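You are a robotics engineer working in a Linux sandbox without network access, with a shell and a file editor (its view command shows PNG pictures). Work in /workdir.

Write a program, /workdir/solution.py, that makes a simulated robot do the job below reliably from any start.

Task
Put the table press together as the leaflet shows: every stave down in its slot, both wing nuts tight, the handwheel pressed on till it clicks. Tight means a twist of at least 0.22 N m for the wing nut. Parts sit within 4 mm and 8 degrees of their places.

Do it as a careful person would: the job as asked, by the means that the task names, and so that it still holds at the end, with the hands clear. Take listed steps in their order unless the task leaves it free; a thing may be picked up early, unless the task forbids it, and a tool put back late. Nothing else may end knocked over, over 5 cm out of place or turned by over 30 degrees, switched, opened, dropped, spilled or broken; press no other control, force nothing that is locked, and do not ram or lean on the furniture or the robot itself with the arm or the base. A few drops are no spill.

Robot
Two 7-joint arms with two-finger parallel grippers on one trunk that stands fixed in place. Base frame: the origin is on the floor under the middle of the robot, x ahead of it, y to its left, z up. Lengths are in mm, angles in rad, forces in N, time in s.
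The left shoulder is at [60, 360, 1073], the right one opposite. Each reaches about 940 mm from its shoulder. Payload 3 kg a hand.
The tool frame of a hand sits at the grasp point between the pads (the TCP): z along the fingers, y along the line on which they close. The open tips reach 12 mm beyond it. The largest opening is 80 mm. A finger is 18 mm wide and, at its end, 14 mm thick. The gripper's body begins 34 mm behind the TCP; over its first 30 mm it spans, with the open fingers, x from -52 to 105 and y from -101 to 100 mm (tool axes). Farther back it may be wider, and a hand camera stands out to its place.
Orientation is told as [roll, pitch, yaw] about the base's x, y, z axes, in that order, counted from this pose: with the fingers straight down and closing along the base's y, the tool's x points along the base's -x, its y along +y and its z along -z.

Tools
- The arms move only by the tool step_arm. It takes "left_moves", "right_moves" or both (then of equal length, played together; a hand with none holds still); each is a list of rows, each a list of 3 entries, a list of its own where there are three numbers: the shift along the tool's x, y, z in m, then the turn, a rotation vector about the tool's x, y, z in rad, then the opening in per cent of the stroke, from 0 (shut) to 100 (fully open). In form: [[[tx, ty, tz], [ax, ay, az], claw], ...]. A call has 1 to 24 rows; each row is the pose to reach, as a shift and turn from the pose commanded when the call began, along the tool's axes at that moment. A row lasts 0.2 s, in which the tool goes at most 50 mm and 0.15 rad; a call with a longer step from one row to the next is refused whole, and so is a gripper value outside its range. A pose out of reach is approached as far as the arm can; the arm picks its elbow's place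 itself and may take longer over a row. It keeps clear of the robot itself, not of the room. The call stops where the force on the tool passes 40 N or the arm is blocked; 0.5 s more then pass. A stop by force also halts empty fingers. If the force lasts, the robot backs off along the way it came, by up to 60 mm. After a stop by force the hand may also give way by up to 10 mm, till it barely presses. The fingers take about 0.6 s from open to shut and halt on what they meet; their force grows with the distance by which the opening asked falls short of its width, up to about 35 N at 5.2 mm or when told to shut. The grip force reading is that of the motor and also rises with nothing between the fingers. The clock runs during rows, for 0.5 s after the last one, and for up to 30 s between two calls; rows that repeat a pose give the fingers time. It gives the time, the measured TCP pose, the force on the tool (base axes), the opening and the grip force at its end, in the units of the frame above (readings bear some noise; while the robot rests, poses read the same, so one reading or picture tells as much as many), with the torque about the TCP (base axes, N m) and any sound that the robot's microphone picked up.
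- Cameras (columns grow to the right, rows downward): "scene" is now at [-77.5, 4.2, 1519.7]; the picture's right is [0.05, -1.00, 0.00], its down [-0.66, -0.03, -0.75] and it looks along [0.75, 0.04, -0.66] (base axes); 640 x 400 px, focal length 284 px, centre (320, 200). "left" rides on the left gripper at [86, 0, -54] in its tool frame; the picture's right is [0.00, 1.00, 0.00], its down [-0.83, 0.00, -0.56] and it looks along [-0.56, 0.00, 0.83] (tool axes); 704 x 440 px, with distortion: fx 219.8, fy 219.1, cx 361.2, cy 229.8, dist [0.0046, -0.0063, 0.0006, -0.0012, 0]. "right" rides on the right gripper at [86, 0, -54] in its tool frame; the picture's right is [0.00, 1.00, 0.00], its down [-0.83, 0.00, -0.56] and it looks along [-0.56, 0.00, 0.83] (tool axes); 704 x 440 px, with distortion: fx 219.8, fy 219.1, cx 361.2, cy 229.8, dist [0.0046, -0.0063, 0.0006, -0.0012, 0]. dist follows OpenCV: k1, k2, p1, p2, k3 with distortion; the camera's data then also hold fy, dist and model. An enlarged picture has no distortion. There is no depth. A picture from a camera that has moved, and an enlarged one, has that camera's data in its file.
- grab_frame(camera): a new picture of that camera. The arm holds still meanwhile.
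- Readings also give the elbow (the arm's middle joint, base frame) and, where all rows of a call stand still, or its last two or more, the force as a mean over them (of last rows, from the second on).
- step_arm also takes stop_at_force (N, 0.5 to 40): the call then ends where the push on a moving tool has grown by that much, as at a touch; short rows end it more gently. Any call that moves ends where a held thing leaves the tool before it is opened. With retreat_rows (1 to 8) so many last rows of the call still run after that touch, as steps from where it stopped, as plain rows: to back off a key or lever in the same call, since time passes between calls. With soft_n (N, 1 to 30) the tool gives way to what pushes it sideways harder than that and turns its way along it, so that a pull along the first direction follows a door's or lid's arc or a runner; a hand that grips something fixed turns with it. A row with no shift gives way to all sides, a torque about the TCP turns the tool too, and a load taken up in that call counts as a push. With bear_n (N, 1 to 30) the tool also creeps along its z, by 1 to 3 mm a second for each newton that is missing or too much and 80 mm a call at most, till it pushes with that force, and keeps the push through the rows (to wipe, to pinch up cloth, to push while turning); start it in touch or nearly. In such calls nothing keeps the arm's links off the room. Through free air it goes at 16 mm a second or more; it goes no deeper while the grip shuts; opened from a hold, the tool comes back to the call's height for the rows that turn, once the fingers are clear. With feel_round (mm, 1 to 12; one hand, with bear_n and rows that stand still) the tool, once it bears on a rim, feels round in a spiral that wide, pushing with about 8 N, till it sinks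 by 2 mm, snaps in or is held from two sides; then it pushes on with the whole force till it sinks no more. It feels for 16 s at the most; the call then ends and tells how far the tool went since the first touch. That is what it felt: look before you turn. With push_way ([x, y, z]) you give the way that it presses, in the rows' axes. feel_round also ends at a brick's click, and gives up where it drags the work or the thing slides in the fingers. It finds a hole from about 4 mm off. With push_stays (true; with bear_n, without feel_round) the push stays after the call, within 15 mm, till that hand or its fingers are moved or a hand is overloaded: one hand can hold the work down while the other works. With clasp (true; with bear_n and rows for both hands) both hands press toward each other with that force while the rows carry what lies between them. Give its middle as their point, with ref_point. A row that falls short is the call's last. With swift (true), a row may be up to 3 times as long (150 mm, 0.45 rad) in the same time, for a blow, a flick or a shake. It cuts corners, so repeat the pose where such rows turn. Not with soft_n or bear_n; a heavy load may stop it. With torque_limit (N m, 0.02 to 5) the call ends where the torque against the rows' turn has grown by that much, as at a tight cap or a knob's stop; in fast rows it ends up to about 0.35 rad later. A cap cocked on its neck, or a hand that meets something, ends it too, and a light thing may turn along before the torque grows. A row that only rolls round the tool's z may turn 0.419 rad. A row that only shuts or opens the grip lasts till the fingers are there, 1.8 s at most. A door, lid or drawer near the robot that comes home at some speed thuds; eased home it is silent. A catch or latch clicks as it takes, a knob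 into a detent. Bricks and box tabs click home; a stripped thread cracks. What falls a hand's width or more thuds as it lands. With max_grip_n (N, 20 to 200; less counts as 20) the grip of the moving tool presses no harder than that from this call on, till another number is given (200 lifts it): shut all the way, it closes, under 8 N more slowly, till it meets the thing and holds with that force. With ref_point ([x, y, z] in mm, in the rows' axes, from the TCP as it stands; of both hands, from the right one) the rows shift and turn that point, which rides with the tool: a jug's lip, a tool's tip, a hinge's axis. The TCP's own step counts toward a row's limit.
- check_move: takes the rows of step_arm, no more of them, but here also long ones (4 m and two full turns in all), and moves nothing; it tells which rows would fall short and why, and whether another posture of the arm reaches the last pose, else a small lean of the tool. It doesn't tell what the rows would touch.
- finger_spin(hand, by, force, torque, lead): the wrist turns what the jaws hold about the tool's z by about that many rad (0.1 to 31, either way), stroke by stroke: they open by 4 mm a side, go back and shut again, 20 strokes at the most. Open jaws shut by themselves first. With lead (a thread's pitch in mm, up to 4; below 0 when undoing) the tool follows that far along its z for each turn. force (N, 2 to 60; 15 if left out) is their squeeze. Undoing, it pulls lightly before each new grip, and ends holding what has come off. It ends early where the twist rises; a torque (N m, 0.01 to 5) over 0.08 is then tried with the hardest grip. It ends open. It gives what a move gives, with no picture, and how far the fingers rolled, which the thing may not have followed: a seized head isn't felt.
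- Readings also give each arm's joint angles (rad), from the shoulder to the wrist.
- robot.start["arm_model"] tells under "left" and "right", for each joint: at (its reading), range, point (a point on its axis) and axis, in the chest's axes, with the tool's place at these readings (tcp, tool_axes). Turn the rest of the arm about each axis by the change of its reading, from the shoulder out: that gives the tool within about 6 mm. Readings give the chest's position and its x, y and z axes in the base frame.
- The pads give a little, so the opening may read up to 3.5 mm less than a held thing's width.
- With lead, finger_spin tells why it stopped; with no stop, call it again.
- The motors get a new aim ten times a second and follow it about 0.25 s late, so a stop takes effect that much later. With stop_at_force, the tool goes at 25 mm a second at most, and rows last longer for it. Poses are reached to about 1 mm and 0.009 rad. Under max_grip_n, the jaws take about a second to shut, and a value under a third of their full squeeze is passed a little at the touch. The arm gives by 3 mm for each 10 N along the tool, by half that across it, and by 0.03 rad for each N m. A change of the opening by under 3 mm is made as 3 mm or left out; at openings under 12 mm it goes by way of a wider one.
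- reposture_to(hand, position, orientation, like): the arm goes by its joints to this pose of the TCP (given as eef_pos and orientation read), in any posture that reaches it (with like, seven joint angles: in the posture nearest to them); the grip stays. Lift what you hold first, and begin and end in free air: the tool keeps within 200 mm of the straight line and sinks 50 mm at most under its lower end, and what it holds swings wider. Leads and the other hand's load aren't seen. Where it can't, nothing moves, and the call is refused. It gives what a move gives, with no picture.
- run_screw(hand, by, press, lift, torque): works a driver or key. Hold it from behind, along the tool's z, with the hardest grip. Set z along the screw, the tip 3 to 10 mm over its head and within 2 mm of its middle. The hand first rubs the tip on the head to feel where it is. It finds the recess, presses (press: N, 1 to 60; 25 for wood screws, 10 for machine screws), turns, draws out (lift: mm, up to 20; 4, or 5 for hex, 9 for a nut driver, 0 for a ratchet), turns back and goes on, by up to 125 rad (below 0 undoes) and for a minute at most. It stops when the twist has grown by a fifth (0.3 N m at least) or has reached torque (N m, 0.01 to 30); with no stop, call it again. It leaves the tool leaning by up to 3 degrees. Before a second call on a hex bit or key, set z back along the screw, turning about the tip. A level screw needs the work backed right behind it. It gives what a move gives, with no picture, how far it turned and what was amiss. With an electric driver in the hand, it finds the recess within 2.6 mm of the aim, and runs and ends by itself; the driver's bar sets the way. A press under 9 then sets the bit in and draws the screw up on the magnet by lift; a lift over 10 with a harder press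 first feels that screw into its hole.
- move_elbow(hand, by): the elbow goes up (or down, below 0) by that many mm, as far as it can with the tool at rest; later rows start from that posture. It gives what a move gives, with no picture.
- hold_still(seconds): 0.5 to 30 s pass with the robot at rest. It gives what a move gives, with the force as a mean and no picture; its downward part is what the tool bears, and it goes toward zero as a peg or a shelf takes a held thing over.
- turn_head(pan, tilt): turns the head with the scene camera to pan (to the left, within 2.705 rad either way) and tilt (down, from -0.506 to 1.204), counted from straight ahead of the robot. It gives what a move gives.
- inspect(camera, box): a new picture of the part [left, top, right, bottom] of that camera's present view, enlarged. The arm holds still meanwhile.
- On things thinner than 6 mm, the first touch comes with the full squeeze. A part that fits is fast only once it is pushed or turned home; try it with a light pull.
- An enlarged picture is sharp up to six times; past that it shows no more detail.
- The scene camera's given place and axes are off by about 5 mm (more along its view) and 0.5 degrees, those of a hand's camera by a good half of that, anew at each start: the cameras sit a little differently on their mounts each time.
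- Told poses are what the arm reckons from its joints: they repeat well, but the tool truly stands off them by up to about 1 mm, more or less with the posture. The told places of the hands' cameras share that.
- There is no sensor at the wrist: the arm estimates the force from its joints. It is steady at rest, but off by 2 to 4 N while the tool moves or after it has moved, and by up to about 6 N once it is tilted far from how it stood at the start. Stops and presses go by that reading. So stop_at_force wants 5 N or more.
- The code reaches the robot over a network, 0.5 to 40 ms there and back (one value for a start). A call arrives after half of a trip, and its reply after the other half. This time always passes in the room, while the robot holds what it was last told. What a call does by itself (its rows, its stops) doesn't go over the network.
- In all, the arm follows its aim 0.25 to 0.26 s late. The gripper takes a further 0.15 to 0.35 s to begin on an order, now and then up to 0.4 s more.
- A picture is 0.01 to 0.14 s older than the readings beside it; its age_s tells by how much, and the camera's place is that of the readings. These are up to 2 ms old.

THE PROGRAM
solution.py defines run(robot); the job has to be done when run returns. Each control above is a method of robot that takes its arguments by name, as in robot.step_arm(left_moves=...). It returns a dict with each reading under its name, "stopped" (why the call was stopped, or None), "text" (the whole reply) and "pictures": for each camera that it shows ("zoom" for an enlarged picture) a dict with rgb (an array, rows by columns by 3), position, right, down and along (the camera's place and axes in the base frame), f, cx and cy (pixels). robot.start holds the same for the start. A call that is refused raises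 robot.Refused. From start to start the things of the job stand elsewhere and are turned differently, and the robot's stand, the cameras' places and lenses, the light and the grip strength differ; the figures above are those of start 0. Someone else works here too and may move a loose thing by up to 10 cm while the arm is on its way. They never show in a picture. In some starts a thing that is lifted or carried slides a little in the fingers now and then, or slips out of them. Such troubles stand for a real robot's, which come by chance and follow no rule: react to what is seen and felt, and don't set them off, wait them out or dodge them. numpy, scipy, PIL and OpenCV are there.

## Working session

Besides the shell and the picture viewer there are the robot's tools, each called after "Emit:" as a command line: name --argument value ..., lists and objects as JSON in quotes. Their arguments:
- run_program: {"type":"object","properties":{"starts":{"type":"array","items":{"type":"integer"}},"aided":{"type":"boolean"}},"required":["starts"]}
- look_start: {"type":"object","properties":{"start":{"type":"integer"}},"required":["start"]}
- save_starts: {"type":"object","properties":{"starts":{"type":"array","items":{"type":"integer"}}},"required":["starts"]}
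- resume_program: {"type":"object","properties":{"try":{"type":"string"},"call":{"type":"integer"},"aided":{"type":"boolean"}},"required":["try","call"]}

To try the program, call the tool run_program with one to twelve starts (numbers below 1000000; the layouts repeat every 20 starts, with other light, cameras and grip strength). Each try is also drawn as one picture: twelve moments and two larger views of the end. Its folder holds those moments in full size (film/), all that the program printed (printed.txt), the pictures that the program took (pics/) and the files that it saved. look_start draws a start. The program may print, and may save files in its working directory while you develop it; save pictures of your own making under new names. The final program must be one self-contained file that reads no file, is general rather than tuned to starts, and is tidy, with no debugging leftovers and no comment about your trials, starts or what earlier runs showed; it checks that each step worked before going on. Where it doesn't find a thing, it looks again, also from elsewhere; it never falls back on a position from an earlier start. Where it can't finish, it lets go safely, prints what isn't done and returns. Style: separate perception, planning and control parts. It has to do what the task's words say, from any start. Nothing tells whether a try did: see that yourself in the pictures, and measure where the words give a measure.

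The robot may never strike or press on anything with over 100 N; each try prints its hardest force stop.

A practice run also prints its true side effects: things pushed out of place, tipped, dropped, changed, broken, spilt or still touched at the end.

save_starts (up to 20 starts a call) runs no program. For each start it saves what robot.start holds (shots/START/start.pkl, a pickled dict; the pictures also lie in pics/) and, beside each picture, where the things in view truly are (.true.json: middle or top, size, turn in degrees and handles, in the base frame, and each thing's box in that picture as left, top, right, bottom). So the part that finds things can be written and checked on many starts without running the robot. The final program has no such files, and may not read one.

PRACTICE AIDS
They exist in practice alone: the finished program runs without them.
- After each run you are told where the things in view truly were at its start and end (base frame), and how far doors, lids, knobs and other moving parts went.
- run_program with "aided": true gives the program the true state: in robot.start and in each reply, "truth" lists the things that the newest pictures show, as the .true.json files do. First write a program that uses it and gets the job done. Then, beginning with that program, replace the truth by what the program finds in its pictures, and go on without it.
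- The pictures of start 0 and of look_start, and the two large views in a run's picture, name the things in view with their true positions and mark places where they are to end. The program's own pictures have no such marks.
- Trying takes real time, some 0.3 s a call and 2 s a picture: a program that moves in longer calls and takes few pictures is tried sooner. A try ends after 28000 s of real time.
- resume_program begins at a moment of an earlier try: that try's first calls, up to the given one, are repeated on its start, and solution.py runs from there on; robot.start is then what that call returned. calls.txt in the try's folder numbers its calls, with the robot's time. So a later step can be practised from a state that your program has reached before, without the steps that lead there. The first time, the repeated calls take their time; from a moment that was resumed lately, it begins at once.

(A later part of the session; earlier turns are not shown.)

```bash
cd /workdir && wc -l src/*.py dev/*.py && cat src/a_geometry.py
```

```text
   459 src/a_geometry.py
   504 src/b_perception.py
   594 src/c_planning.py
   286 src/d_control.py
   453 src/e_job.py
    46 dev/base.py
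    14 dev/build.py
    32 dev/drop.py
     7 dev/ed.py
    18 dev/ev.py
    21 dev/held.py
    57 dev/hooks.py
    33 dev/layouts.py
   108 dev/log.py
    21 dev/m_base.py
     6 dev/m_base2.py
    38 dev/m_parts.py
    37 dev/m_parts2.py
    18 dev/m_parts3.py
   104 dev/measure.py
    14 dev/mont.py
    15 dev/pecks.py
    10 dev/pics.py
    25 dev/plan_all.py
    21 dev/tools.py
    40 dev/viz.py
    27 dev/x1.py
    24 dev/x10.py
    20 dev/x2.py
    37 dev/x3.py
    38 dev/x4.py
    44 dev/x4lib.py
    35 dev/x5.py
    18 dev/x6.py
    12 dev/x6lib.py
    15 dev/x7.py
    23 dev/x8.py
     9 dev/x9.py
  3283 total
"""Put the table press together as its leaflet shows.

The file has five parts: geometry (poses and models of the parts), perception,
planning, control, and the job itself.  Lengths are in mm, angles in rad.
"""
import math
import re
from contextlib import suppress
from dataclasses import dataclass, replace
from functools import cached_property, lru_cache, partial
from itertools import product

import cv2
import numpy as np
from scipy.spatial.distance import cdist
from scipy.spatial.transform import Rotation

# =============================================================================
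# Geometry: poses, and models of the parts
# =============================================================================

TABLE = 740.0
FINGERS_DOWN = np.diag([-1.0, 1.0, -1.0])
UP = np.array([0.0, 0.0, 1.0])
DEG = math.pi / 180
ROUND = 24


def turn(axis, angle):
    return Rotation.from_rotvec(np.eye(3)["xyz".index(axis)] * angle).as_matrix()


def pose(position=(0, 0, 0), rotation=None):
    result = np.eye(4)
    result[:3, 3] = position
    if rotation is not None:
        result[:3, :3] = rotation
    return result


def upright(x=0.0, y=0.0, z=0.0, yaw=0.0):
    return pose((x, y, z), turn("z", yaw))


def tool_pose(position, yaw, tilt=0.0):
    """A tool that closes level; with tilt > 0 its camera's side hangs low."""
    return pose(position, turn("z", yaw) @ turn("y", -tilt) @ FINGERS_DOWN)


def shifted(at, by):
    return pose(at[:3, 3] + by, at[:3, :3])


def raised(at, by):
    return shifted(at, UP * by)


def inverse(at):
    return pose(-at[:3, :3].T @ at[:3, 3], at[:3, :3].T)


def carry(at, points):
    return points @ at[:3, :3].T + at[:3, 3]


def yaw_of(at):
    return math.atan2(at[1, 0], at[0, 0])


def level(at, height=None):
    """The nearest upright pose, at another height if one is given."""
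    return upright(*at[:2, 3], at[2, 3] if height is None else height, yaw_of(at))


def lean_of(at):
    return math.acos(np.clip(at[2, 2], -1, 1))


def angle_between(a, b):
    return Rotation.from_matrix(a[:3, :3].T @ b[:3, :3]).magnitude()


def gap_between(a, b):
    return float(np.linalg.norm(a[:3, 3] - b[:3, 3]))


def wrap(angle, period=2 * math.pi):
    return (angle + period / 2) % period - period / 2


def unit(vectors):
    return vectors / np.maximum(np.linalg.norm(vectors, axis=-1, keepdims=True), 1e-9)


class Shape:
    """What a camera sees of a part (edges, hiding solids) and what a hand can hit (balls).

    An edge point has a place, a direction and a radius: with a radius it stands
    for one side of the outline of a rod around that point.  A solid has a middle,
    half sizes, a yaw and a bore: it is a box, or a tube if its bore is 0 or more.
    """

    def __init__(self, name, symmetry=1):
        self.name, self.symmetry = name, symmetry
        self.edges = np.zeros((0, 7))
        self.solids = np.zeros((0, 8))
        self.balls = np.zeros((0, 4))

    def _add_edges(self, points, directions, rod):
        directions = np.broadcast_to(directions, points.shape)
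        for radius in (rod, -rod) if rod else (0.0,):
            self.edges = np.vstack([self.edges, np.c_[points, directions, np.full(len(points), radius)]])

    def _add_balls(self, points, radius):
        self.balls = np.vstack([self.balls, np.c_[points, np.full(len(points), radius)]])

    def line(self, a, b, count, rod=0.0):
        a, b = np.array(a, float), np.array(b, float)
        self._add_edges(np.linspace(a, b, count + 2)[1:-1], unit(b - a), rod)

    def outline(self, corners, count):
        for a, b in zip(corners, np.roll(corners, -1, 0)):
            self.line(a, b, count)

    def circle(self, centre, radius, count, rod=0.0):
        angles = (np.arange(count) + 0.3) * 2 * math.pi / count
        out = np.c_[np.cos(angles), np.sin(angles), 0 * angles]
        self._add_edges(centre + radius * out, np.cross(UP, out), rod)

    def block(self, centre, half, yaw=0.0, edges=0, pitch=8.0):
        at, half = upright(*centre, yaw), np.array(half, float)
        self.solids = np.vstack([self.solids, np.r_[centre, half, yaw, -1]])
        for k in range(3 if edges else 0):
            for u, v in ((1, 1), (1, -1), (-1, 1), (-1, -1)):
                a, b = (carry(at, np.roll([end, u, v], k) * half) for end in (1, -1))
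                self.line(a, b, max(2, round(edges * math.sqrt(half[k] / half.max()))))
        if pitch:
            axes = [np.linspace(-h, h, math.ceil(2 * h / pitch) + 1) for h in half]
            grid = np.stack(np.meshgrid(*axes), -1).reshape(-1, 3)
            rim = np.isclose(np.abs(grid), half)
            self._add_balls(carry(at, grid[np.isclose(grid[:, 2], half[2]) | (rim.sum(1) > 1)]), 0.0)

    def barrel(self, x, y, radius, low, high, bore=0.0):
        self.solids = np.vstack([self.solids, (x, y, (low + high) / 2, radius, radius, (high - low) / 2, 0, bore)])
        if radius <= 8 and high - low > 2 * radius:
            heights = np.arange(high - radius / 2, low, -5.0)
            self._add_balls(np.c_[np.tile([x, y], (len(heights), 1)), heights], radius)
            return
        rings = [(radius, z) for z in np.linspace(high, low, math.ceil((high - low) / 13) + 1)]
        rings += [(r, high) for r in np.arange(bore, radius - 5, 14.0)]
        for r, z in rings:
            angles = np.linspace(0, 2 * math.pi, math.ceil(r * 0.7) + 1, endpoint=False)
            self._add_balls(np.c_[x + r * np.cos(angles), y + r * np.sin(angles), z + 0 * angles], 0.0)

    def joined(self, parts):
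        """A shape of this one with other upright ones, given as (shape, pose)."""
        whole = Shape(self.name, self.symmetry)
        for shape, at in [(self, np.eye(4)), *parts]:
            edges, solids = shape.edges.copy(), shape.solids.copy()
            edges[:, :3], edges[:, 3:6] = carry(at, edges[:, :3]), edges[:, 3:6] @ at[:3, :3].T
            solids[:, :3], solids[:, 6] = carry(at, solids[:, :3]), solids[:, 6] + yaw_of(at)
            whole.edges, whole.solids = np.vstack([whole.edges, edges]), np.vstack([whole.solids, solids])
        return whole

    def _in_solids(self, points):
        """The points' x, y and z in each solid's own frame, as arrays of points by solids."""
        x, y, z = (points[:, k, None] - self.solids[:, k] for k in range(3))
        cos, sin = np.cos(self.solids[:, 6]), np.sin(self.solids[:, 6])
        return np.stack([cos * x + sin * y, cos * y - sin * x, z])

    def _beyond_solids(self, points):
        """How far the points lie beyond each solid's bounds: two across it, and one in height."""
        local, half, bore = self._in_solids(points), self.solids[:, 3:6].T[:, None], self.solids[:, 7]
        beyond = np.abs(local) - half
        radius = np.hypot(local[0], local[1])
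        beyond[0] = np.where(bore < 0, beyond[0], radius - half[0])
        beyond[1] = np.where(bore < 0, beyond[1], np.where(bore > 0, bore - radius, -99))
        return beyond

    def distance(self, points):
        """How far each point lies outside the nearest solid."""
        beyond = self._beyond_solids(points)
        return (np.sqrt((np.maximum(beyond, 0) ** 2).sum(0)) + np.minimum(beyond.max(0), 0)).min(1)

    def tops(self, points, margin):
        """The height of its top above or below each point, or within a margin of that."""
        over = self._beyond_solids(points)[:2].max(0) < margin
        return np.where(over, self.solids[:, 2] + self.solids[:, 5], -np.inf).max(1)

    @cached_property
    def centre(self):
        volumes = self.solids[:, 3:6].prod(1)
        return volumes @ self.solids[:, :3] / volumes.sum()

    @cached_property
    def radius(self):
        return np.linalg.norm(self.balls[:, :3] - self.centre, axis=1).max()

    def lying(self, rotation):
        """Its pose, turned like this, with its centre over the origin and its lowest point at that height."""
        lowest = (self.balls[:, :3] @ rotation[2] - self.balls[:, 3] * (rotation[2, 2] < 0.9)).min()
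        return pose((*-(rotation @ self.centre)[:2], -lowest), rotation)

    def hides(self, points, eye, skin=0.4):
        """Which of the points it hides from the eye."""
        start, half, bore = self._in_solids(points), self.solids[:, 3:6].T[:, None] - skin, self.solids[:, 7]
        way = self._in_solids(eye[None]) - start + 1e-9
        ends = np.stack([-half - start, half - start]) / way
        enter, leave = ends.min(0), ends.max(0)
        a, b, c = (way[:2] ** 2).sum(0), (start[:2] * way[:2]).sum(0), (start[:2] ** 2).sum(0)

        def within(radius):
            square = b * b - a * (c - radius ** 2)
            root = np.sqrt(np.maximum(square, 0))
            return np.where(square > 0, (-b - root) / a, 9), np.where(square > 0, (root - b) / a, -9)

        first, last = within(half[0])
        enter = np.maximum(np.maximum(enter[2], 0), np.where(bore < 0, enter[:2].max(0), first))
        leave = np.minimum(np.minimum(leave[2], 1), np.where(bore < 0, leave[:2].min(0), last))
        first, last = within(bore + skin)
        return ((leave > enter) & ((bore <= 0) | (first > enter) | (last < leave))).any(1)


# The base is fixed to the table.  Its frame has its origin on the table, and its x points away from the spout.
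TABLE_FRONT, TABLE_SIDE = -240.0, 700.0
POST_Y, POST_SHOULDER, STUD_TOP = 102.0, 184.0, 215.0
SLOT_RADIUS, RING_TOP, SLOT_FLOOR, PLATE_FLOOR = 62.5, 52.5, 34.5, 42.3
STAVE_HALF = np.array([12.5, 4.5, 50.0])
HOOP_LEDGE, BEAM_LOW, BEAM_HIGH, SPINDLE_TOP = 14.0, 26.0, 42.0, 114.0
RACK_FLOOR, RACK_TOP, RACK_PITCH = 8.0, 25.0, 46.0
PEG_TOP, WASHER_HEIGHT, WHEEL_SOCKET = 20.0, 4.0, 14.0
THREAD_LEAD, THREAD_LENGTH = 1.25, 7.0


def base_shape():
    shape = Shape("base")
    for k in range(12):
        at = upright(z=RING_TOP, yaw=k * 30 * DEG)
        shape.outline(carry(at, np.array([[57.55, -13, 0], [57.55, 13, 0], [67.45, 13, 0], [67.45, -13, 0]])), 3)
        for r in (54.55, 70.75):
            shape.line(carry(at, np.array([r, -0.268 * r, 0])), carry(at, np.array([r, 0.268 * r, 0])), 4)
        shape.block(carry(at, np.array([62.65, 0, -9])), (8.1, 17, 9), k * 30 * DEG, pitch=18)
    for radius in (88.9, 84.85):
        shape.circle((0, 0, 49.6), radius, 48)
    shape.barrel(0, 0, 88.9, 31, 49.6, bore=84.85)
    shape.barrel(0, 0, 84.85, 31, SLOT_FLOOR)
    shape.barrel(0, 0, 53, SLOT_FLOOR, PLATE_FLOOR)
    shape.block((-103, 0, 37), (17, 11, 6))
    for y in (-POST_Y, POST_Y):
        shape.circle((0, y, 49.6), 14, 16)
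        shape.barrel(0, y, 14, 0, 49.6)
        shape.block((0, 1.2 * y, 2), (9, 10, 2), pitch=10)
        shape.line((0, y, 50), (0, y, POST_SHOULDER), 12, rod=8)
        shape.circle((0, y, POST_SHOULDER), 8, 12)
        shape.barrel(0, y, 8, 40, POST_SHOULDER)
        shape.line((0, y, POST_SHOULDER), (0, y, STUD_TOP - 1), 6, rod=3.9)
        shape.circle((0, y, STUD_TOP), 3, 10)
        shape.barrel(0, y, 4, POST_SHOULDER, STUD_TOP - 1)
    return shape


def stave_shape():
    shape = Shape("stave", 2)
    shape.block((0, 0, 50), STAVE_HALF, pitch=9)
    x, y, z = STAVE_HALF - 1.2
    for u in (-1, 1):
        for v in (-1, 1):
            shape.line((u * x, v * y, 50 - z), (u * x, v * y, 50 + z), 10, rod=1.2)
            shape.line((-x, u * y, 50 + v * z), (x, u * y, 50 + v * z), 5, rod=1.2)
            shape.line((u * x, -y, 50 + v * z), (u * x, y, 50 + v * z), 6, rod=1.2)
    return shape


RACK_PLACES = [upright(RACK_PITCH * i, RACK_PITCH * j, RACK_FLOOR)
               for i in (-1, 0, 1) for j in (-1.5, -0.5, 0.5, 1.5)]


def rack_shape():
    shape = Shape("rack")
    shape.block((0, 0, RACK_TOP / 2), (66.6, 95, RACK_TOP / 2), edges=14, pitch=14)
    mouth = np.array([[-13, -5, 0], [13, -5, 0], [13, 5, 0], [-13, 5, 0]])
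    for place in RACK_PLACES:
        shape.outline(carry(level(place, RACK_TOP), mouth), 2)
    return shape


def plate_shape():
    shape = Shape("strainer plate", ROUND)
    shape.circle((0, 0, 10), 53.2, 56)
    shape.circle((0, 0, 10), 9, 14)
    shape.circle((0, 0, 26), 9, 14)
    shape.circle((0, 0, 28), 7, 12)
    shape.line((0, 0, 10), (0, 0, 26), 5, rod=9)
    shape.barrel(0, 0, 53.2, 0, 10)
    shape.barrel(0, 0, 9, 10, 26)
    return shape


def hoop_shape():
    shape = Shape("hoop", ROUND)
    for radius, z in ((75.2, 31), (75.2, 0), (60.3, 17)):
        shape.circle((0, 0, z), radius, 56)
    shape.barrel(0, 0, 75.2, 0, 31, bore=73.5)
    shape.barrel(0, 0, 74, HOOP_LEDGE, 17, bore=60.3)
    return shape


def head_shape():
    shape = Shape("press head", 2)
    shape.block((0, 0, (BEAM_LOW + BEAM_HIGH) / 2), (14, 117.9, (BEAM_HIGH - BEAM_LOW) / 2), edges=20)
    for y in (-POST_Y, POST_Y):
        shape.circle((0, y, BEAM_HIGH), 4.6, 12)
    shape.circle((0, 0, 10), 52, 32)
    shape.barrel(0, 0, 52, 0, 10)
    shape.circle((0, 0, 56), 15, 16)
    shape.barrel(0, 0, 15, BEAM_HIGH, 56)
    shape.barrel(0, 0, 6.5, 56, 100)
    shape.line((0, 0, 100), (0, 0, 113), 5, rod=5)
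    shape.circle((0, 0, SPINDLE_TOP), 3.8, 8)
    shape.barrel(0, 0, 5, 100, SPINDLE_TOP - 1)
    return shape


def board_shape():
    shape = Shape("board")
    shape.block((0, 0, 6), (64.7, 61.5, 6), edges=14, pitch=20)
    return shape


def washer_shape():
    shape = Shape("washer", ROUND)
    for radius, z, count in ((13, WASHER_HEIGHT, 32), (13, 0, 32), (5.1, WASHER_HEIGHT, 16)):
        shape.circle((0, 0, z), radius, count)
    shape.barrel(0, 0, 13, 0, WASHER_HEIGHT, bore=4.5)
    return shape


def nut_shape():
    """The wings lie along x."""
    shape = Shape("wing nut", 2)
    for radius, z, count in ((9, 12, 20), (9, 0, 20), (5.1, 12, 16)):
        shape.circle((0, 0, z), radius, count)
    shape.line((0, 0, 0), (0, 0, 12), 4, rod=9)
    shape.barrel(0, 0, 9, 0, 12)
    wing = np.array([[9, 2.9], [16.8, 6.2], [23.1, 14.6], [21.3, 22.6], [14.8, 22.6], [9, 13]])
    for side in (-1, 1):
        for y in (-1.7, 1.7):
            corners = np.c_[side * wing[:, 0], np.full(len(wing), y), wing[:, 1]]
            for a, b in zip(corners, corners[1:]):
                shape.line(a, b, 3)
        shape.block((side * 14, 0, 11), (5, 1.7, 4), pitch=0)
        shape.block((side * 18, 0, 17.5), (3.5, 1.7, 5), pitch=5)
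    return shape


def wheel_shape():
    shape = Shape("handwheel", 6)
    shape.circle((0, 0, 6.2), 40, 40, rod=4.8)
    shape.barrel(0, 0, 43, 3, 9.5, bore=37)
    shape.circle((0, 0, 30), 10.9, 16)
    shape.line((0, 0, 12), (0, 0, 28), 6, rod=13.1)
    shape.barrel(0, 0, 13, 0, 28)
    for k in range(6):
        at = upright(z=6.8, yaw=k * 60 * DEG)
        shape.line(carry(at, np.array([15, 0, 0])), carry(at, np.array([34, 0, 0])), 3, rod=2.8)
    return shape


def leaflet_shape():
    shape = Shape("leaflet")
    shape.outline(np.array([[0, -212, 2], [0, 212, 2], [147, 212, 268], [147, -212, 268]]), 24)
    for z in range(20, 270, 40):
        shape.block((0.55 * z + 8, 0, z - 10), (6, 210, 10), pitch=30)
    return shape


def pads_shape():
    """The edges of the black pads on the wide open fingers, in the tool's frame."""
    shape = Shape("pads")
    for y in (-1, 1):
        shape.line((9, 49.3 * y, -3), (9, 49.3 * y, 10), 8)
        shape.line((-8, 48.55 * y, -3.85), (8, 48.55 * y, -3.85), 8)
        shape.line((-9, 41.5 * y, -3.85), (-9, 47.5 * y, -3.85), 6)
        shape.line((9, 42.5 * y, 10.85), (9, 48.3 * y, 10.85), 6)
        shape.block((0, 44.5 * y, 3.5), (8, 3.5, 6.5), pitch=0)
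    return shape


BASE, STAVE, RACK, PLATE, HOOP = base_shape(), stave_shape(), rack_shape(), plate_shape(), hoop_shape()
HEAD, BOARD, WASHER, NUT, WHEEL = head_shape(), board_shape(), washer_shape(), nut_shape(), wheel_shape()
LEAFLET, PADS = leaflet_shape(), pads_shape()

STOCK = {
    RACK: [(STAVE, place) for place in RACK_PLACES],
    BOARD: [(part, upright(x, y, PEG_TOP, 90 * DEG)) for part, x in ((WASHER, -35), (NUT, 35)) for y in (32, -32)],
}


def slot_place(bearing):
    """A stave's pose in the slot at this bearing (degrees, 0 is opposite the spout)."""
    return upright(yaw=bearing * DEG) @ upright(SLOT_RADIUS, 0, SLOT_FLOOR, 90 * DEG)


@dataclass(eq=False)
class Thing:
    """A shape at a pose; it may sit in a holder, stand for several things seen as one, or have gone astray."""
    shape: Shape
    at: np.ndarray
    holder: "Thing" = None
    includes: tuple = ()
    astray: bool = False

    @property
    def place(self):
        return self.at[:3, 3]

    @property
    def centre(self):
        return carry(self.at, self.shape.centre)

    @property
    def toppled(self):
        return lean_of(self.at) > 6 * DEG

    def balls(self):
        return np.c_[carry(self.at, self.shape.balls[:, :3]), self.shape.balls[:, 3]]

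    def surroundings(self, margin):
        points = carry(self.at, self.shape.edges[:, :3])
        return np.vstack([points + step for step in np.vstack([np.eye(3), -np.eye(3)]) * margin])


@lru_cache(maxsize=None)
def hand_shape(opening):
    """The gripper with the arm's last link, in the tool's frame."""
    boxes = [
        ((-20, -102, -52), (20, 102, -34)),         # the body, in three tiers
        ((-25, -104, -72), (25, 104, -52)),
        ((-32, -104, -102), (32, 104, -72)),
        ((-52, -17, -82), (-19, 17, -40)),          # the box on its back
        ((20, -6, -100), (80, 6, -66)),             # the camera's stalk
        ((76, -13, -84), (107, 13, -48)),           # the camera
        ((-40, -105, -148), (40, 105, -102)),       # cable and handle
        ((-45, -45, -255), (45, 45, -102)),         # the last link
    ]
    for x, inner, outer, back, front in ((9, 0, 14, -8, 12), (9.5, 6, 21, -16, -8), (10.5, 13, 25, -34, -16)):
        near, far = opening / 2 + inner, opening / 2 + outer
        boxes += [((-x, near, back), (x, far, front)), ((-x, -far, back), (x, -near, front))]
    shape = Shape("hand")
    for low, high in np.array(boxes, float):
        shape.block((low + high) / 2, (high - low) / 2, pitch=500)
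    return shape


@lru_cache(maxsize=None)
def fingers_shape(opening):
    shape = Shape("fingers")
    shape.solids = hand_shape(opening).solids[-6:] + (0, 0, 0, 1, 1, 1, 0, 0)
    return shape
```

```bash
cd /workdir && cat src/b_perception.py
```

```text
# =============================================================================
# Perception: models are laid over enlarged pictures, edge on edge
# =============================================================================

CAMERA_IN_TOOL = pose((86, 0, -54), Rotation.from_matrix(
    np.c_[(0, 1, 0), (-0.8268, 0, -0.5625), (-0.5625, 0, 0.8268)]).as_matrix())
ANGLE_BINS = 8
STAVE_TINT = (0.28, 0.30)   # log(red / green) and log(green / blue), beyond those of the table


def camera_pose(picture):
    axes = np.c_[picture["right"], picture["down"], picture["along"]]
    return pose(picture["position"], Rotation.from_matrix(axes).as_matrix())


def direction_bins(runs):
    return np.round(np.arctan2(runs[..., 1], runs[..., 0]) * ANGLE_BINS / math.pi).astype(int) % ANGLE_BINS


class View:
    """A picture, the place of its camera, and the things that may hide others in it."""

    def __init__(self, picture, mount, screens):
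        self.told = camera_pose(picture)
        self.at = self.told @ mount
        self.focal = picture["f"]
        self.centre = np.array([picture["cx"], picture["cy"]]) - 0.5
        self.image = cv2.GaussianBlur(picture["rgb"].astype(np.float32), (0, 0), 1.0)
        self.size = np.array(self.image.shape[1::-1])
        self.screens = screens
        self.spreads = {}

    def project(self, points):
        local = (points - self.at[:3, 3]) @ self.at[:3, :3]
        return local[..., :2] / np.maximum(local[..., 2:], 1.0) * self.focal + self.centre

    def holds(self, pixels, border=4):
        return ((pixels > border) & (pixels < self.size - border)).all(-1)

    def pixels_per_mm(self, point):
        return self.focal / max((point - self.at[:3, 3]) @ self.at[:3, 2], 1.0)

    def unhidden(self, points, things):
        eye = self.at[:3, 3]
        free = np.ones(len(points), bool)
        for thing in things:
            back = inverse(thing.at)
            free &= ~thing.shape.hides(carry(back, points), carry(back, eye))
        return free

    def screens_of(self, thing):
        return [other for other in self.screens if not other.astray and other not in (thing, *thing.includes)]

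    def edges_of(self, thing, at, alone=False):
        """Points and directions of the edges that the camera would see with the thing at this pose."""
        points, ways, rods = np.split(thing.shape.edges, [3, 6], 1)
        points, ways = carry(at, points), ways @ at[:3, :3].T
        points = points + rods * unit(np.cross(ways, points - self.at[:3, 3]))
        keep = self.holds(self.project(points)) | alone
        points, ways = points[keep], ways[keep]
        keep = self.unhidden(points, [Thing(thing.shape, at)] + ([] if alone else self.screens_of(thing)))
        return points[keep], ways[keep]

    @cached_property
    def slopes(self):
        """For each of several directions, how clearly an edge runs that way at each pixel."""
        dx, dy = (cv2.Sobel(self.image, cv2.CV_32F, k, 1 - k) / 4 for k in (1, 0))
        xx, yy, xy = (dx * dx).sum(2), (dy * dy).sum(2), (dx * dy).sum(2)
        power = np.hypot(xx - yy, 2 * xy) + 1e-6
        clear = power / (power + self.faint ** 2 * 4)
        angles = np.arange(ANGLE_BINS) * 2 * math.pi / ANGLE_BINS
        return [clear * np.maximum(((yy - xx) * math.cos(a) - 2 * xy * math.sin(a)) / power, 0) ** 3
                for a in angles]

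    def overlook(self, things):
        """Wipes out the slopes that these things account for."""
        for thing in things:
            points, ways = self.edges_of(thing, thing.at)
            strokes = self.project(points[:, None] + ways[:, None] * [[-6], [6]])
            bins = direction_bins(strokes[:, 1] - strokes[:, 0])
            width = int(np.clip(2.6 * self.pixels_per_mm(thing.place), 3, 15))
            for k, slope in enumerate(self.slopes):
                alike = strokes[np.abs(wrap(bins - k, ANGLE_BINS)) <= 1]
                cv2.polylines(slope, list(alike.round().astype(np.int32)), False, 0, width)
        self.spreads = {}

    @cached_property
    def faint(self):
        """The step in colour over two pixels below which an edge is lost in the grain."""
        steps = np.linalg.norm(self.image[::3, 2::3] - self.image[::3, :-2:3], axis=2)
        return max(1.5, 2.0 * float(np.percentile(steps, 35)))

    def likeness(self, pixels, runs, reach, shown=1.0):
        """For sets of pixels: how clearly edges run these ways within reach of them."""
        size = 2 * max(step for step in (0, 1, 2, 3, 4, 6, 9, 13, 19, 28) if step <= 1.1 * reach) + 1
        if size not in self.spreads:
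            disc = cv2.getStructuringElement(cv2.MORPH_ELLIPSE, (size, size))
            maps = np.stack([cv2.blur(cv2.dilate(m.astype(np.float32), disc), (size, size)) for m in self.slopes])
            self.spreads = dict(list(self.spreads.items())[-3:])
            self.spreads[size] = np.pad(maps - 0.5 * maps.mean(0), ((0, 0), (1, 1), (1, 1)))
        spots = np.clip(np.round(pixels).astype(int) + 1, 0, self.size + 1)
        return (self.spreads[size][direction_bins(runs), spots[..., 1], spots[..., 0]] * shown).mean(-1)

    def scores(self, thing, at, shifts, step, bare=None):
        """How well the thing fits the picture after each of these shifts, which lie a step apart."""
        points, ways = self.edges_of(thing, at, alone=True)
        every = len(points) // 91 + 1
        points, ways = points[::every], ways[::every]
        pixels = self.project(points + shifts[:, None])
        return self.likeness(pixels, self.project(points + ways) - self.project(points),
                             0.5 * step * min(self.pixels_per_mm(np.r_[at[:2, 3], TABLE]), 12),
                             1.0 if bare is None else self.read(bare, pixels))

    @cached_property
    def ground(self):
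        """For every fourth pixel of every fourth row, the point of the table's plane that lies behind it."""
        grid = np.stack(np.meshgrid(*(np.arange(0, n, 4) for n in self.size)), -1)
        rays = np.dstack([(grid - self.centre) / self.focal, np.ones(grid.shape[:2])]) @ self.at[:3, :3].T
        return self.at[:3, 3] + rays * (TABLE - self.at[2, 3]) / np.minimum(rays[..., 2:], -1e-3)

    def bare(self, things):
        """A small picture that tells where none of these things is seen."""
        free = self.unhidden(self.ground.reshape(-1, 3), things).reshape(self.ground.shape[:2])
        return cv2.erode(free.astype(np.uint8), np.ones((3, 3), np.uint8))

    def read(self, small, pixels):
        """The values of a small picture at these pixels; 0 outside it."""
        spots = np.clip(pixels, 0, self.size - 1).astype(int) // 4
        return small[spots[..., 1], spots[..., 0]] * self.holds(pixels, 0)

    def wood(self, known):
        """A small picture: 1 where it shows a stave's tint that no known thing explains, -1 where no stave can be."""
        logs, bare = np.log(self.image[::4, ::4] + 6), self.bare(known) > 0
        tints, ahead = logs[..., :2] - logs[..., 1:], self.ground[..., 0] - known[0].place[0]
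        table = bare & (ahead > TABLE_FRONT) & (ahead < 150)
        tinted = np.linalg.norm(tints - np.median(tints[table] if table.any() else tints[0], 0) - STAVE_TINT, axis=2) < 0.13
        wooden = [thing for thing in known if thing.shape in (STAVE, HEAD, LEAFLET)]
        return (tinted & (self.bare(wooden) > 0)).astype(int) - (bare & ~tinted)

    def nearest_edges(self, pixels, along, reach):
        """How far to the side of each pixel the likeliest edge lies, and how strong that is."""
        across = np.c_[-along[:, 1], along[:, 0]]
        steps = np.arange(-math.ceil(reach) - 1, math.ceil(reach) + 1.1, 0.5)
        profile = 0
        for k in (-2, 0, 2):
            spots = (pixels + k * along)[:, None] + steps[:, None] * across[:, None]
            profile += cv2.remap(self.image, spots.astype(np.float32), None, cv2.INTER_LINEAR,
                                 borderMode=cv2.BORDER_REPLICATE) / 3
        rise = np.linalg.norm(profile[:, 2:] - profile[:, :-2], axis=2)
        before, here, after, steps = rise[:, :-2], rise[:, 1:-1], rise[:, 2:], steps[2:-2]
        peaks = (here >= after) & (here > before) & (here > self.faint / 2)
        merit = peaks * np.sqrt(here) * np.exp(-0.5 * (steps / (0.6 * reach)) ** 2)
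        best = np.arange(len(pixels)), merit.argmax(1)
        bend = np.minimum(before[best] - 2 * here[best] + after[best], -1e-6)
        offset = steps[best[1]] + np.clip(0.25 * (before[best] - after[best]) / bend, -0.5, 0.5)
        return offset, here[best] * peaks[best] / self.faint


@dataclass
class Match:
    """A pose found for a thing; support is the share of its visible edge points that the picture bears out."""
    at: np.ndarray
    support: float = 0.0
    count: int = 0
    strain: float = 0.0


def moved(at, twist, frame):
    """The pose after a shift twist[:3] and a turn twist[3:], both in the given frame."""
    return frame @ pose(twist[:3], Rotation.from_rotvec(twist[3:]).as_matrix()) @ inverse(frame) @ at


def sweep(views, thing, frame, middle, spans, keep):
    """Tries a grid of twists around the middle one; gives the best few and the grid's half steps."""
    at = moved(thing.at, middle, frame)
    sights = [(view, *view.edges_of(thing, at)) for view in views]
    sights = [sight for sight in sights if len(sight[1]) >= 8]
    if not sights:
        return [middle], np.zeros(6)
    arms = carry(inverse(frame), np.vstack([sight[1] for sight in sights])) - middle[:3]
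    levers = np.r_[1, 1, 1, np.sqrt((arms ** 2).sum(1).mean() - (arms ** 2).mean(0))]
    step = 0.8
    while np.prod(2 * np.round(spans * levers / step) + 1) > 5000:
        step *= 1.15
    counts = np.round(spans * levers / step).astype(int)
    axes = [np.arange(-n, n + 1) * step / lever for n, lever in zip(counts, levers)]
    twists = middle + np.stack(np.meshgrid(*axes), -1).reshape(-1, 6)
    turns = frame[:3, :3] @ Rotation.from_rotvec(twists[:, 3:]).as_matrix()
    scores, best = 0, []
    for view, points, ways in sights:
        strokes = np.stack([points, points + ways])[:, ::math.ceil(len(points) / 160)]
        first, second = (view.project(ends @ turns.transpose(0, 2, 1) + carry(frame, twists[:, None, :3]))
                         for ends in carry(inverse(frame) @ thing.at @ inverse(at), strokes))
        reach = 0.5 * step * view.pixels_per_mm(points.mean(0))
        scores += view.likeness(first, second - first, reach) * len(points) / len(arms)
    while len(best) < keep and scores.max() > -1:
        best.append(twists[scores.argmax()])
        scores[(np.abs(twists - best[-1]) * levers).max(1) < 2.5 * step] = -1
    return best, np.where(counts > 0, step / levers, 0) * (step > 1.6)


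def edge_equations(view, thing, at, frame, reach_mm):
    """Edge offsets in pixels, their weights, and how they change with twists of the thing and the camera."""
    points, ways = view.edges_of(thing, at)
    if len(points) < 6:
        return np.zeros(0), np.zeros(0), np.zeros((0, 12))
    pixels = view.project(points)
    along = unit(view.project(points + ways) - pixels)
    reach = np.clip(reach_mm * view.pixels_per_mm(points.mean(0)), 2.0, 24.0)
    offsets, strength = view.nearest_edges(pixels, along, reach)
    weights = np.minimum(strength / 3, 1) / (1 + (offsets / (0.35 * reach)) ** 2) ** 2
    seen = carry(inverse(view.at), points)
    across = np.c_[-along[:, 1], along[:, 0]]
    pull = np.c_[across, -(across * seen[:, :2]).sum(1) / seen[:, 2]] * view.focal / seen[:, 2:]
    push = pull @ view.at[:3, :3].T @ frame[:3, :3]
    slopes = np.c_[push, np.cross(carry(inverse(frame), points), push), -pull, -np.cross(seen, pull)]
    return offsets, weights, slopes


def refine(views, thing, frame, twist, spans, reaches=(2.0, 1.5, 1.2, 0.9, 0.7, 0.7)):
    """Draws the model's edges onto the pictures', against springs that hold it to the expected pose."""
    def equations(reach):
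        at, pivot = moved(thing.at, twist, frame), shifted(frame, frame[:3, :3] @ twist[:3])
        return map(np.concatenate, zip(*(edge_equations(view, thing, at, pivot, reach) for view in views)))

    springs = np.diag((2 / spans) ** 2)
    for offsets, weights, slopes in map(equations, reaches):
        scaled = slopes[:, :6].T * weights / 4
        twist = twist + np.linalg.solve(scaled @ slopes[:, :6] + springs, scaled @ offsets - springs @ twist)
    _, weights, _ = equations(1.6)
    support = float(np.mean(np.minimum(weights / 0.5, 1))) if len(weights) else 0.0
    return Match(moved(thing.at, twist, frame), support, len(weights), float(((twist / spans) ** 2).sum()))


def match(views, thing, spans, frame=None, keep=3):
    """Finds the thing within these spans (3 shifts, 3 turns, in its own or the given frame) of its pose."""
    frame = thing.at if frame is None else frame
    spans = np.array(spans, float)
    starts, finer = sweep(views, thing, frame, np.zeros(6), spans, keep)
    while finer.any():
        found = [sweep(views, thing, frame, start, finer, 1) for start in starts]
        starts, finer = [f[0][0] for f in found], found[0][1]
    matches = [refine(views, thing, frame, start, spans) for start in [np.zeros(6)] + starts]
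    return max(matches, key=lambda m: (m.support - 0.04 * m.strain) * min(m.count, 0.8 * matches[0].count + 1))


def match_held(view, thing, tool):
    """The pose of a part in the fingers: where it was, unless the picture clearly shows that it has slid."""
    if thing.shape is STAVE and abs(thing.at[:3, 1] @ tool[:3, 1]) > 0.7:
        # Seen edge on, a stave shows how far it has slid along its length, and little else.
        frame, spans = pose(tool[:3, 3], thing.at[:3, :3]), np.array([0.3, 1.0, 1.0, 0.02, 0.003, 0.01])
        slides = np.arange(-24, 29, 1.5)
        found = [refine([view], Thing(STAVE, thing.at @ upright(z=-by), includes=(thing,)), frame, np.zeros(6),
                        spans, (1.2, 0.9, 0.7, 0.7)) for by in slides]
        unmoved, far = found[np.abs(slides).argmin()], np.abs(slides) > 4
        best = np.argmax([(m.support - 0.5) * m.count for m in found] - 0.06 * unmoved.count * far)
        return found[best] if far[best] else unmoved
    spin, swing = 0.01 if thing.shape.symmetry == ROUND else 0.08, min(12 / thing.shape.radius, 0.4)
    found = match([view], thing, (3, 0.7, 3, 0.025, 0.06, spin), tool)
    for spans in ((14, 1, 20, 0.03, 0.35, spin), (5, 2, 7, swing, swing, swing)):
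        slid = match([view], thing, spans, tool) if found.support < 0.8 else found
        found = slid if slid.support > found.support + 0.1 else found
    return found


def rests_of(shape, turns, *lies):
    """The poses in which a shape may rest on a level top: upright, or laid over by these rotations."""
    return [upright(yaw=yaw * DEG) @ (np.eye(4) if lie is None else shape.lying(lie))
            for lie in lies for yaw in turns]


RESTS = {shape.name: rests_of(shape, turns, None) for shape, turns in (
    (BASE, range(-15, 16, 5)), (RACK, range(-50, 51, 5)), (BOARD, range(-54, 55, 6)), (LEAFLET, range(-24, 25, 2)),
    (PLATE, [0]), (HOOP, [0]), (WASHER, [0]), (WHEEL, range(0, 60, 15)), (HEAD, range(0, 180, 5)),
    (NUT, range(0, 180, 15)), (STAVE, range(0, 180, 15)))}
RESTS[STAVE.name] += rests_of(STAVE, range(0, 180, 5), turn("x", 90 * DEG), turn("y", 90 * DEG))
RESTS[NUT.name] += rests_of(NUT, range(0, 360, 15), turn("x", 124 * DEG),
                            *(turn("y", roll * DEG) @ turn("x", 90 * DEG) for roll in (-17, 17)))


def tiles_of(area, size):
    """The middles of the tiles, at most so wide, that cover an area; and the tiles' half sizes."""
    marks = [np.linspace(a, b, 2 * math.ceil((b - a) / size) + 1) for a, b in area]
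    return [np.array([x, y, TABLE]) for x, y in product(*(m[1::2] for m in marks))], [m[1] - m[0] for m in marks]


def search(view, thing, area, step=6.0):
    """Scores the places on an area of the bare table for a thing; gives the best of each tile and rest."""
    bare = view.bare(view.screens_of(thing))
    middles, halves = tiles_of(area, 130)
    shifts = np.stack(np.meshgrid(*(np.arange(-half, half, step) for half in halves), 0), -1).reshape(-1, 3)
    for middle, rest in product(middles, RESTS[thing.shape.name]):
        scale = view.pixels_per_mm(middle)
        if scale < 12 and view.holds(view.project(middle), -60 * scale):
            scores = view.scores(thing, shifted(rest, middle), shifts, step, bare)
            yield scores.max(), shifted(rest, middle + shifts[scores.argmax()]), [view]


def distinct(hits, thing, count, apart):
    """The best few hits that differ from one another, each as a thing at that pose and its views."""
    chosen = []
    for _, at, views in sorted(hits, key=lambda hit: -hit[0]):
        guess = Thing(thing.shape, at, includes=(thing, *thing.includes))
        if all(np.linalg.norm(guess.centre - other.centre) + 3 * apart * angle_between(at, other.at) > apart
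               for other, _ in chosen):
            chosen.append((guess, views))
        if len(chosen) == count:
            break
    return chosen


def find(thing, looks):
    """Matches, the best first, for a thing that may be anywhere on the areas that these views show."""
    hits = [hit for view, area in looks for hit in search(view, thing, area)]
    matches = [match(views, guess, (7, 7, 2, 0.01, 0.01, 0.1), pose(guess.centre), keep=1)
               for guess, views in distinct(hits, thing, 6, 20)]
    return sorted([Match(thing.at), *matches], key=lambda m: -m.support * m.count ** 0.5)


TIPS = Rotation.from_rotvec([np.zeros(3)] + [
    angle * DEG * turn("z", heading * DEG)[:, 0] for angle in (6, 12, 20, 30, 42, 56, 70) for heading in range(0, 360, 45)
]).as_matrix()


def landings(shape, things, middle, half, step):
    """How a part may lie on a tile with the things on it: at each spot, tipped so that its centre is lowest.

    Gives poses with the part's centre at the origin, each with the places for that centre.
    """
    count = math.ceil((half + shape.radius) / step) + 1
    marks = np.arange(-count, count + 1) * step
    grid = np.stack(np.meshgrid(marks, marks, 0, indexing="ij"), -1).reshape(-1, 3)
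    relief = np.max([np.full(len(grid), TABLE)] + [
        thing.place[2] + thing.shape.tops(carry(inverse(level(thing.at)), middle + grid), step / 2) for thing in things], 0)
    spots = np.flatnonzero(np.abs(grid).max(1) <= half)
    balls = shape.balls[::math.ceil(len(shape.balls) / 130)]
    for rest in RESTS[shape.name]:
        heading = turn("z", math.atan2(*(rest[1::-1, 2] + 0.01 * rest[1::-1, 0])))
        rotations = heading @ TIPS @ heading.T @ rest[:3, :3]
        heights = np.array([
            (relief[spots[:, None] + np.round(arms[:, :2] / step).astype(int) @ (len(marks), 1)]
             - arms[:, 2] + balls[:, 3]).max(1) for arms in (balls[:, :3] - shape.centre) @ rotations.transpose(0, 2, 1)])
        lowest = (heights + 0.3 * (np.arange(len(TIPS)) > 0)[:, None]).argmin(0)
        flat = TABLE + carry(rest, shape.centre)[2]
        for k, height, kept in [(k, heights[k], lowest == k) for k in np.unique(lowest)] + [
                (0, np.full(len(spots), flat), (lowest > 0) | (heights[0] > flat + 2))]:
            if kept.any():
                yield pose(-rotations[k] @ shape.centre, rotations[k]), np.c_[(middle + grid[spots])[:, :2], height][kept]


def landing_hits(views, thing, known, area, step=4.0):
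    """Poses, with scores, in which a part may have landed on an area."""
    middles, halves = tiles_of(area, 135)
    for middle in middles:
        for at, places in landings(thing.shape, known, middle, max(halves), step):
            usual = np.median(places, 0)
            scores = sum(view.scores(thing, shifted(at, usual), places - usual, step) for view in views)
            yield scores.max(), shifted(at, places[scores.argmax()]), views


def stave_hits(views, known, area, step=4.0):
    """Poses, with scores, in which a stave fills the space where the views agree on its tint."""
    low = np.array([area[0][0] - 60, area[1][0] - 60, TABLE - 2 * step])
    sizes = np.ceil(np.array([np.ptp(area[0]) + 120, np.ptp(area[1]) + 120, 170]) / step).astype(int)
    cells = low + step * np.indices(sizes).reshape(3, -1).T
    votes = np.array([view.read(view.wood(known), view.project(cells)) for view in views])
    worth = np.where((votes < 0).any(0) | (cells[:, 2] < TABLE), -2, (votes > 0).sum(0) ** 2 - 0.5)
    seeds = np.flatnonzero(worth > 1)
    worth[seeds[np.min([thing.shape.distance(carry(inverse(thing.at), cells[seeds])) for thing in known], 0) < 0]] = -2
    body = np.array(list(product((-10, 0, 10), (-2.5, 2.5), np.linspace(-47, 47, 12))))
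    chance = np.random.default_rng(0)

    def score(centres, turns):
        spots = np.round((centres[:, None] + body @ turns.as_matrix().transpose(0, 2, 1) - low) / step).astype(int)
        return worth[np.ravel_multi_index(spots.T, sizes, mode="clip")].mean(0)

    if not (worth > 1).any():
        return []
    centres = chance.choice(cells[worth > 1], 20000, p=worth[worth > 1] / worth[worth > 1].sum())
    turns = Rotation.from_quat(chance.normal(size=(len(centres), 4)))
    best = np.argsort(-score(centres, turns))[:300]
    centres, turns = centres[best], turns[best]
    for spread in np.geomspace(8, 1, 60):
        along = turns.apply(chance.normal(size=(len(centres), 3)) * (0.4, 0.4, 1) * spread)
        tries = centres + along, turns * Rotation.from_rotvec(chance.normal(size=along.shape) * (0.01, 0.01, 0.06) * spread)
        better = (score(*tries) > score(centres, turns))[:, None]
        centres = np.where(better, tries[0], centres)
        turns = Rotation.from_quat(np.where(better, tries[1].as_quat(), turns.as_quat()))
    return [(value, pose(centre, rotation) @ pose(-STAVE.centre), views)
            for value, centre, rotation in zip(score(centres, turns), centres, turns.as_matrix())]


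def settled(shape, at):
    """A measured pose; if it is next to one of rest on the table, then that."""
    rest = max(RESTS[shape.name], key=lambda rest: rest[2, :3] @ at[2, :3])
    swing = Rotation.align_vectors([UP], [at[:3, :3] @ rest[2, :3]])[0]
    flat = shifted(shape.lying(swing.as_matrix() @ at[:3, :3]), (*carry(at, shape.centre)[:2], TABLE))
    return flat if swing.magnitude() < 5 * DEG and abs((flat - at)[2] @ np.r_[shape.centre, 1]) < 3.5 else at


def find_fallen(thing, views, area, likely):
    """The best match for a part that may lie anyhow on an area or on the things there, or at a likely pose."""
    known = views[0].screens_of(thing)
    for view in views:
        view.overlook(known)
    swing = min(7 / thing.shape.radius, 0.35)
    if thing.shape is STAVE:
        spans = (6, 6, 7, swing, swing, 0.45)
        guesses = [replace(guess, at=guess.at @ upright(yaw=roll * DEG))
                   for guess, _ in distinct(stave_hits(views, known, area), thing, 3, 12) for roll in (0, 45, 90, 135)]
    else:
        spans = (4, 4, 5, swing, swing, swing)
        guesses = [guess for guess, _ in distinct(landing_hits(views, thing, known, area), thing, 14, 12)]
    guesses += [guess for guess, _ in distinct([(0, at, views) for at in likely], thing, len(likely), 3)]
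    matches = [match(views, guess, spans, pose(guess.centre, guess.at[:3, :3]), keep=1) for guess in guesses]
    if not matches:
        return Match(thing.at)

    def merit(found):
        sights = [(view, *view.edges_of(thing, found.at)) for view in views]
        return sum(len(points) * view.likeness(view.project(points), view.project(points + ways) - view.project(points),
                                               0.8 * view.pixels_per_mm(points[0]))
                   for view, points, ways in sights if len(points)) / math.sqrt(found.count + 1) * found.support

    best = max(matches, key=merit)
    return replace(best, at=settled(thing.shape, best.at))


def calibrate(views, thing, close_up):
    """The pose of a fixed thing that a hand's camera saw in several views, and how that camera sits on its mount.

    The close-up shows the hand's own pads.  The unknowns are twists: of the thing, of the mount,
    and for each view a small one for the arm's own error.
    """
    pads = Thing(PADS, close_up.told @ inverse(CAMERA_IN_TOOL))
    close_up.screens = []
    shift = (pads.at - match([close_up], pads, (8, 8, 8, 0.001, 0.001, 0.001)).at)[:3, 3] @ close_up.told[:3, :3]
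    mount, wobbles = np.r_[shift, 0, 0, 0], np.zeros((len(views), 6))
    for view in views:
        view.at = view.told @ pose(shift)
    at = match(views[:1], thing, (36, 36, 3, 0.01, 0.01, 0.06)).at
    starts = [match([view], replace(thing, at=at), (7, 7, 4, 0.01, 0.01, 0.04)).at for view in views]
    springs = np.diag(np.r_[[10.0] * 3, 0.002, 0.002, 0.1, [3.0] * 3, [0.005] * 3,
                            np.tile([0.3] * 3 + [0.0007] * 3, len(views))] ** -2.0)
    for reach in (None, 1.5, 1.0, 0.7, 0.7, 0.7):
        close_up.at = moved(close_up.told, mount, close_up.told)
        offsets, weights, slopes = edge_equations(close_up, pads, pads.at, pads.at, 0.7)
        blocks = [(offsets, weights / 4, np.pad(slopes[:, 6:], ((0, 0), (6, wobbles.size))))]
        for k, view in enumerate(views):
            view.at = moved(view.told, mount + wobbles[k], view.told)
            offsets, weights, slopes = edge_equations(view, thing, at if reach else starts[k], at, reach or 0.7)
            if not reach:
                gap = inverse(at) @ starts[k]
                offsets = offsets + slopes[:, :6] @ np.r_[gap[:3, 3], Rotation.from_matrix(gap[:3, :3]).as_rotvec()]
            blocks.append((offsets, weights, np.c_[slopes, np.kron(np.eye(len(views))[k], slopes[:, 6:])]))
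        offsets, weights, slopes = map(np.concatenate, zip(*blocks))
        strain = np.r_[0, 0, 0, Rotation.from_matrix(at[:3, :3]).as_rotvec()[:2], 0, mount, wobbles.ravel()]
        scaled = slopes.T * weights / 4
        step = np.linalg.solve(scaled @ slopes + springs, scaled @ offsets - springs @ strain)
        at, mount, wobbles = moved(at, step[:6], at), mount + step[6:12], wobbles + step[12:].reshape(-1, 6)
    return at, moved(np.eye(4), mount, np.eye(4))


class Bench:
    """What stands on the table, as it was last seen."""

    def __init__(self):
        self.things = []

    def all(self, shape):
        return [thing for thing in self.things if thing.shape is shape]

    def one(self, shape):
        return self.all(shape)[0]

    @property
    def base(self):
        return self.one(BASE)

    def loose(self):
        return [thing for thing in self.things if not thing.holder and thing.shape not in (BASE, LEAFLET)]

    def held_by(self, holder):
        return [thing for thing in self.things if thing.holder is holder]

    def add(self, shape, at):
        holder = Thing(shape, at)
        self.things += [holder] + [Thing(part, at @ place, holder) for part, place in STOCK.get(shape, ())]

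    def put(self, thing, at):
        """Notes a thing's new pose; what it holds goes along."""
        change = at @ inverse(thing.at)
        for other in [thing, *self.held_by(thing)]:
            other.at = change @ other.at

    def whole(self, thing):
        """A rack or board together with the parts on it; any other thing by itself."""
        if thing.shape not in STOCK:
            return thing
        parts = self.held_by(thing)
        shape = thing.shape.joined([(part.shape, inverse(thing.at) @ part.at) for part in parts])
        return Thing(shape, thing.at, includes=(thing, *parts))
```

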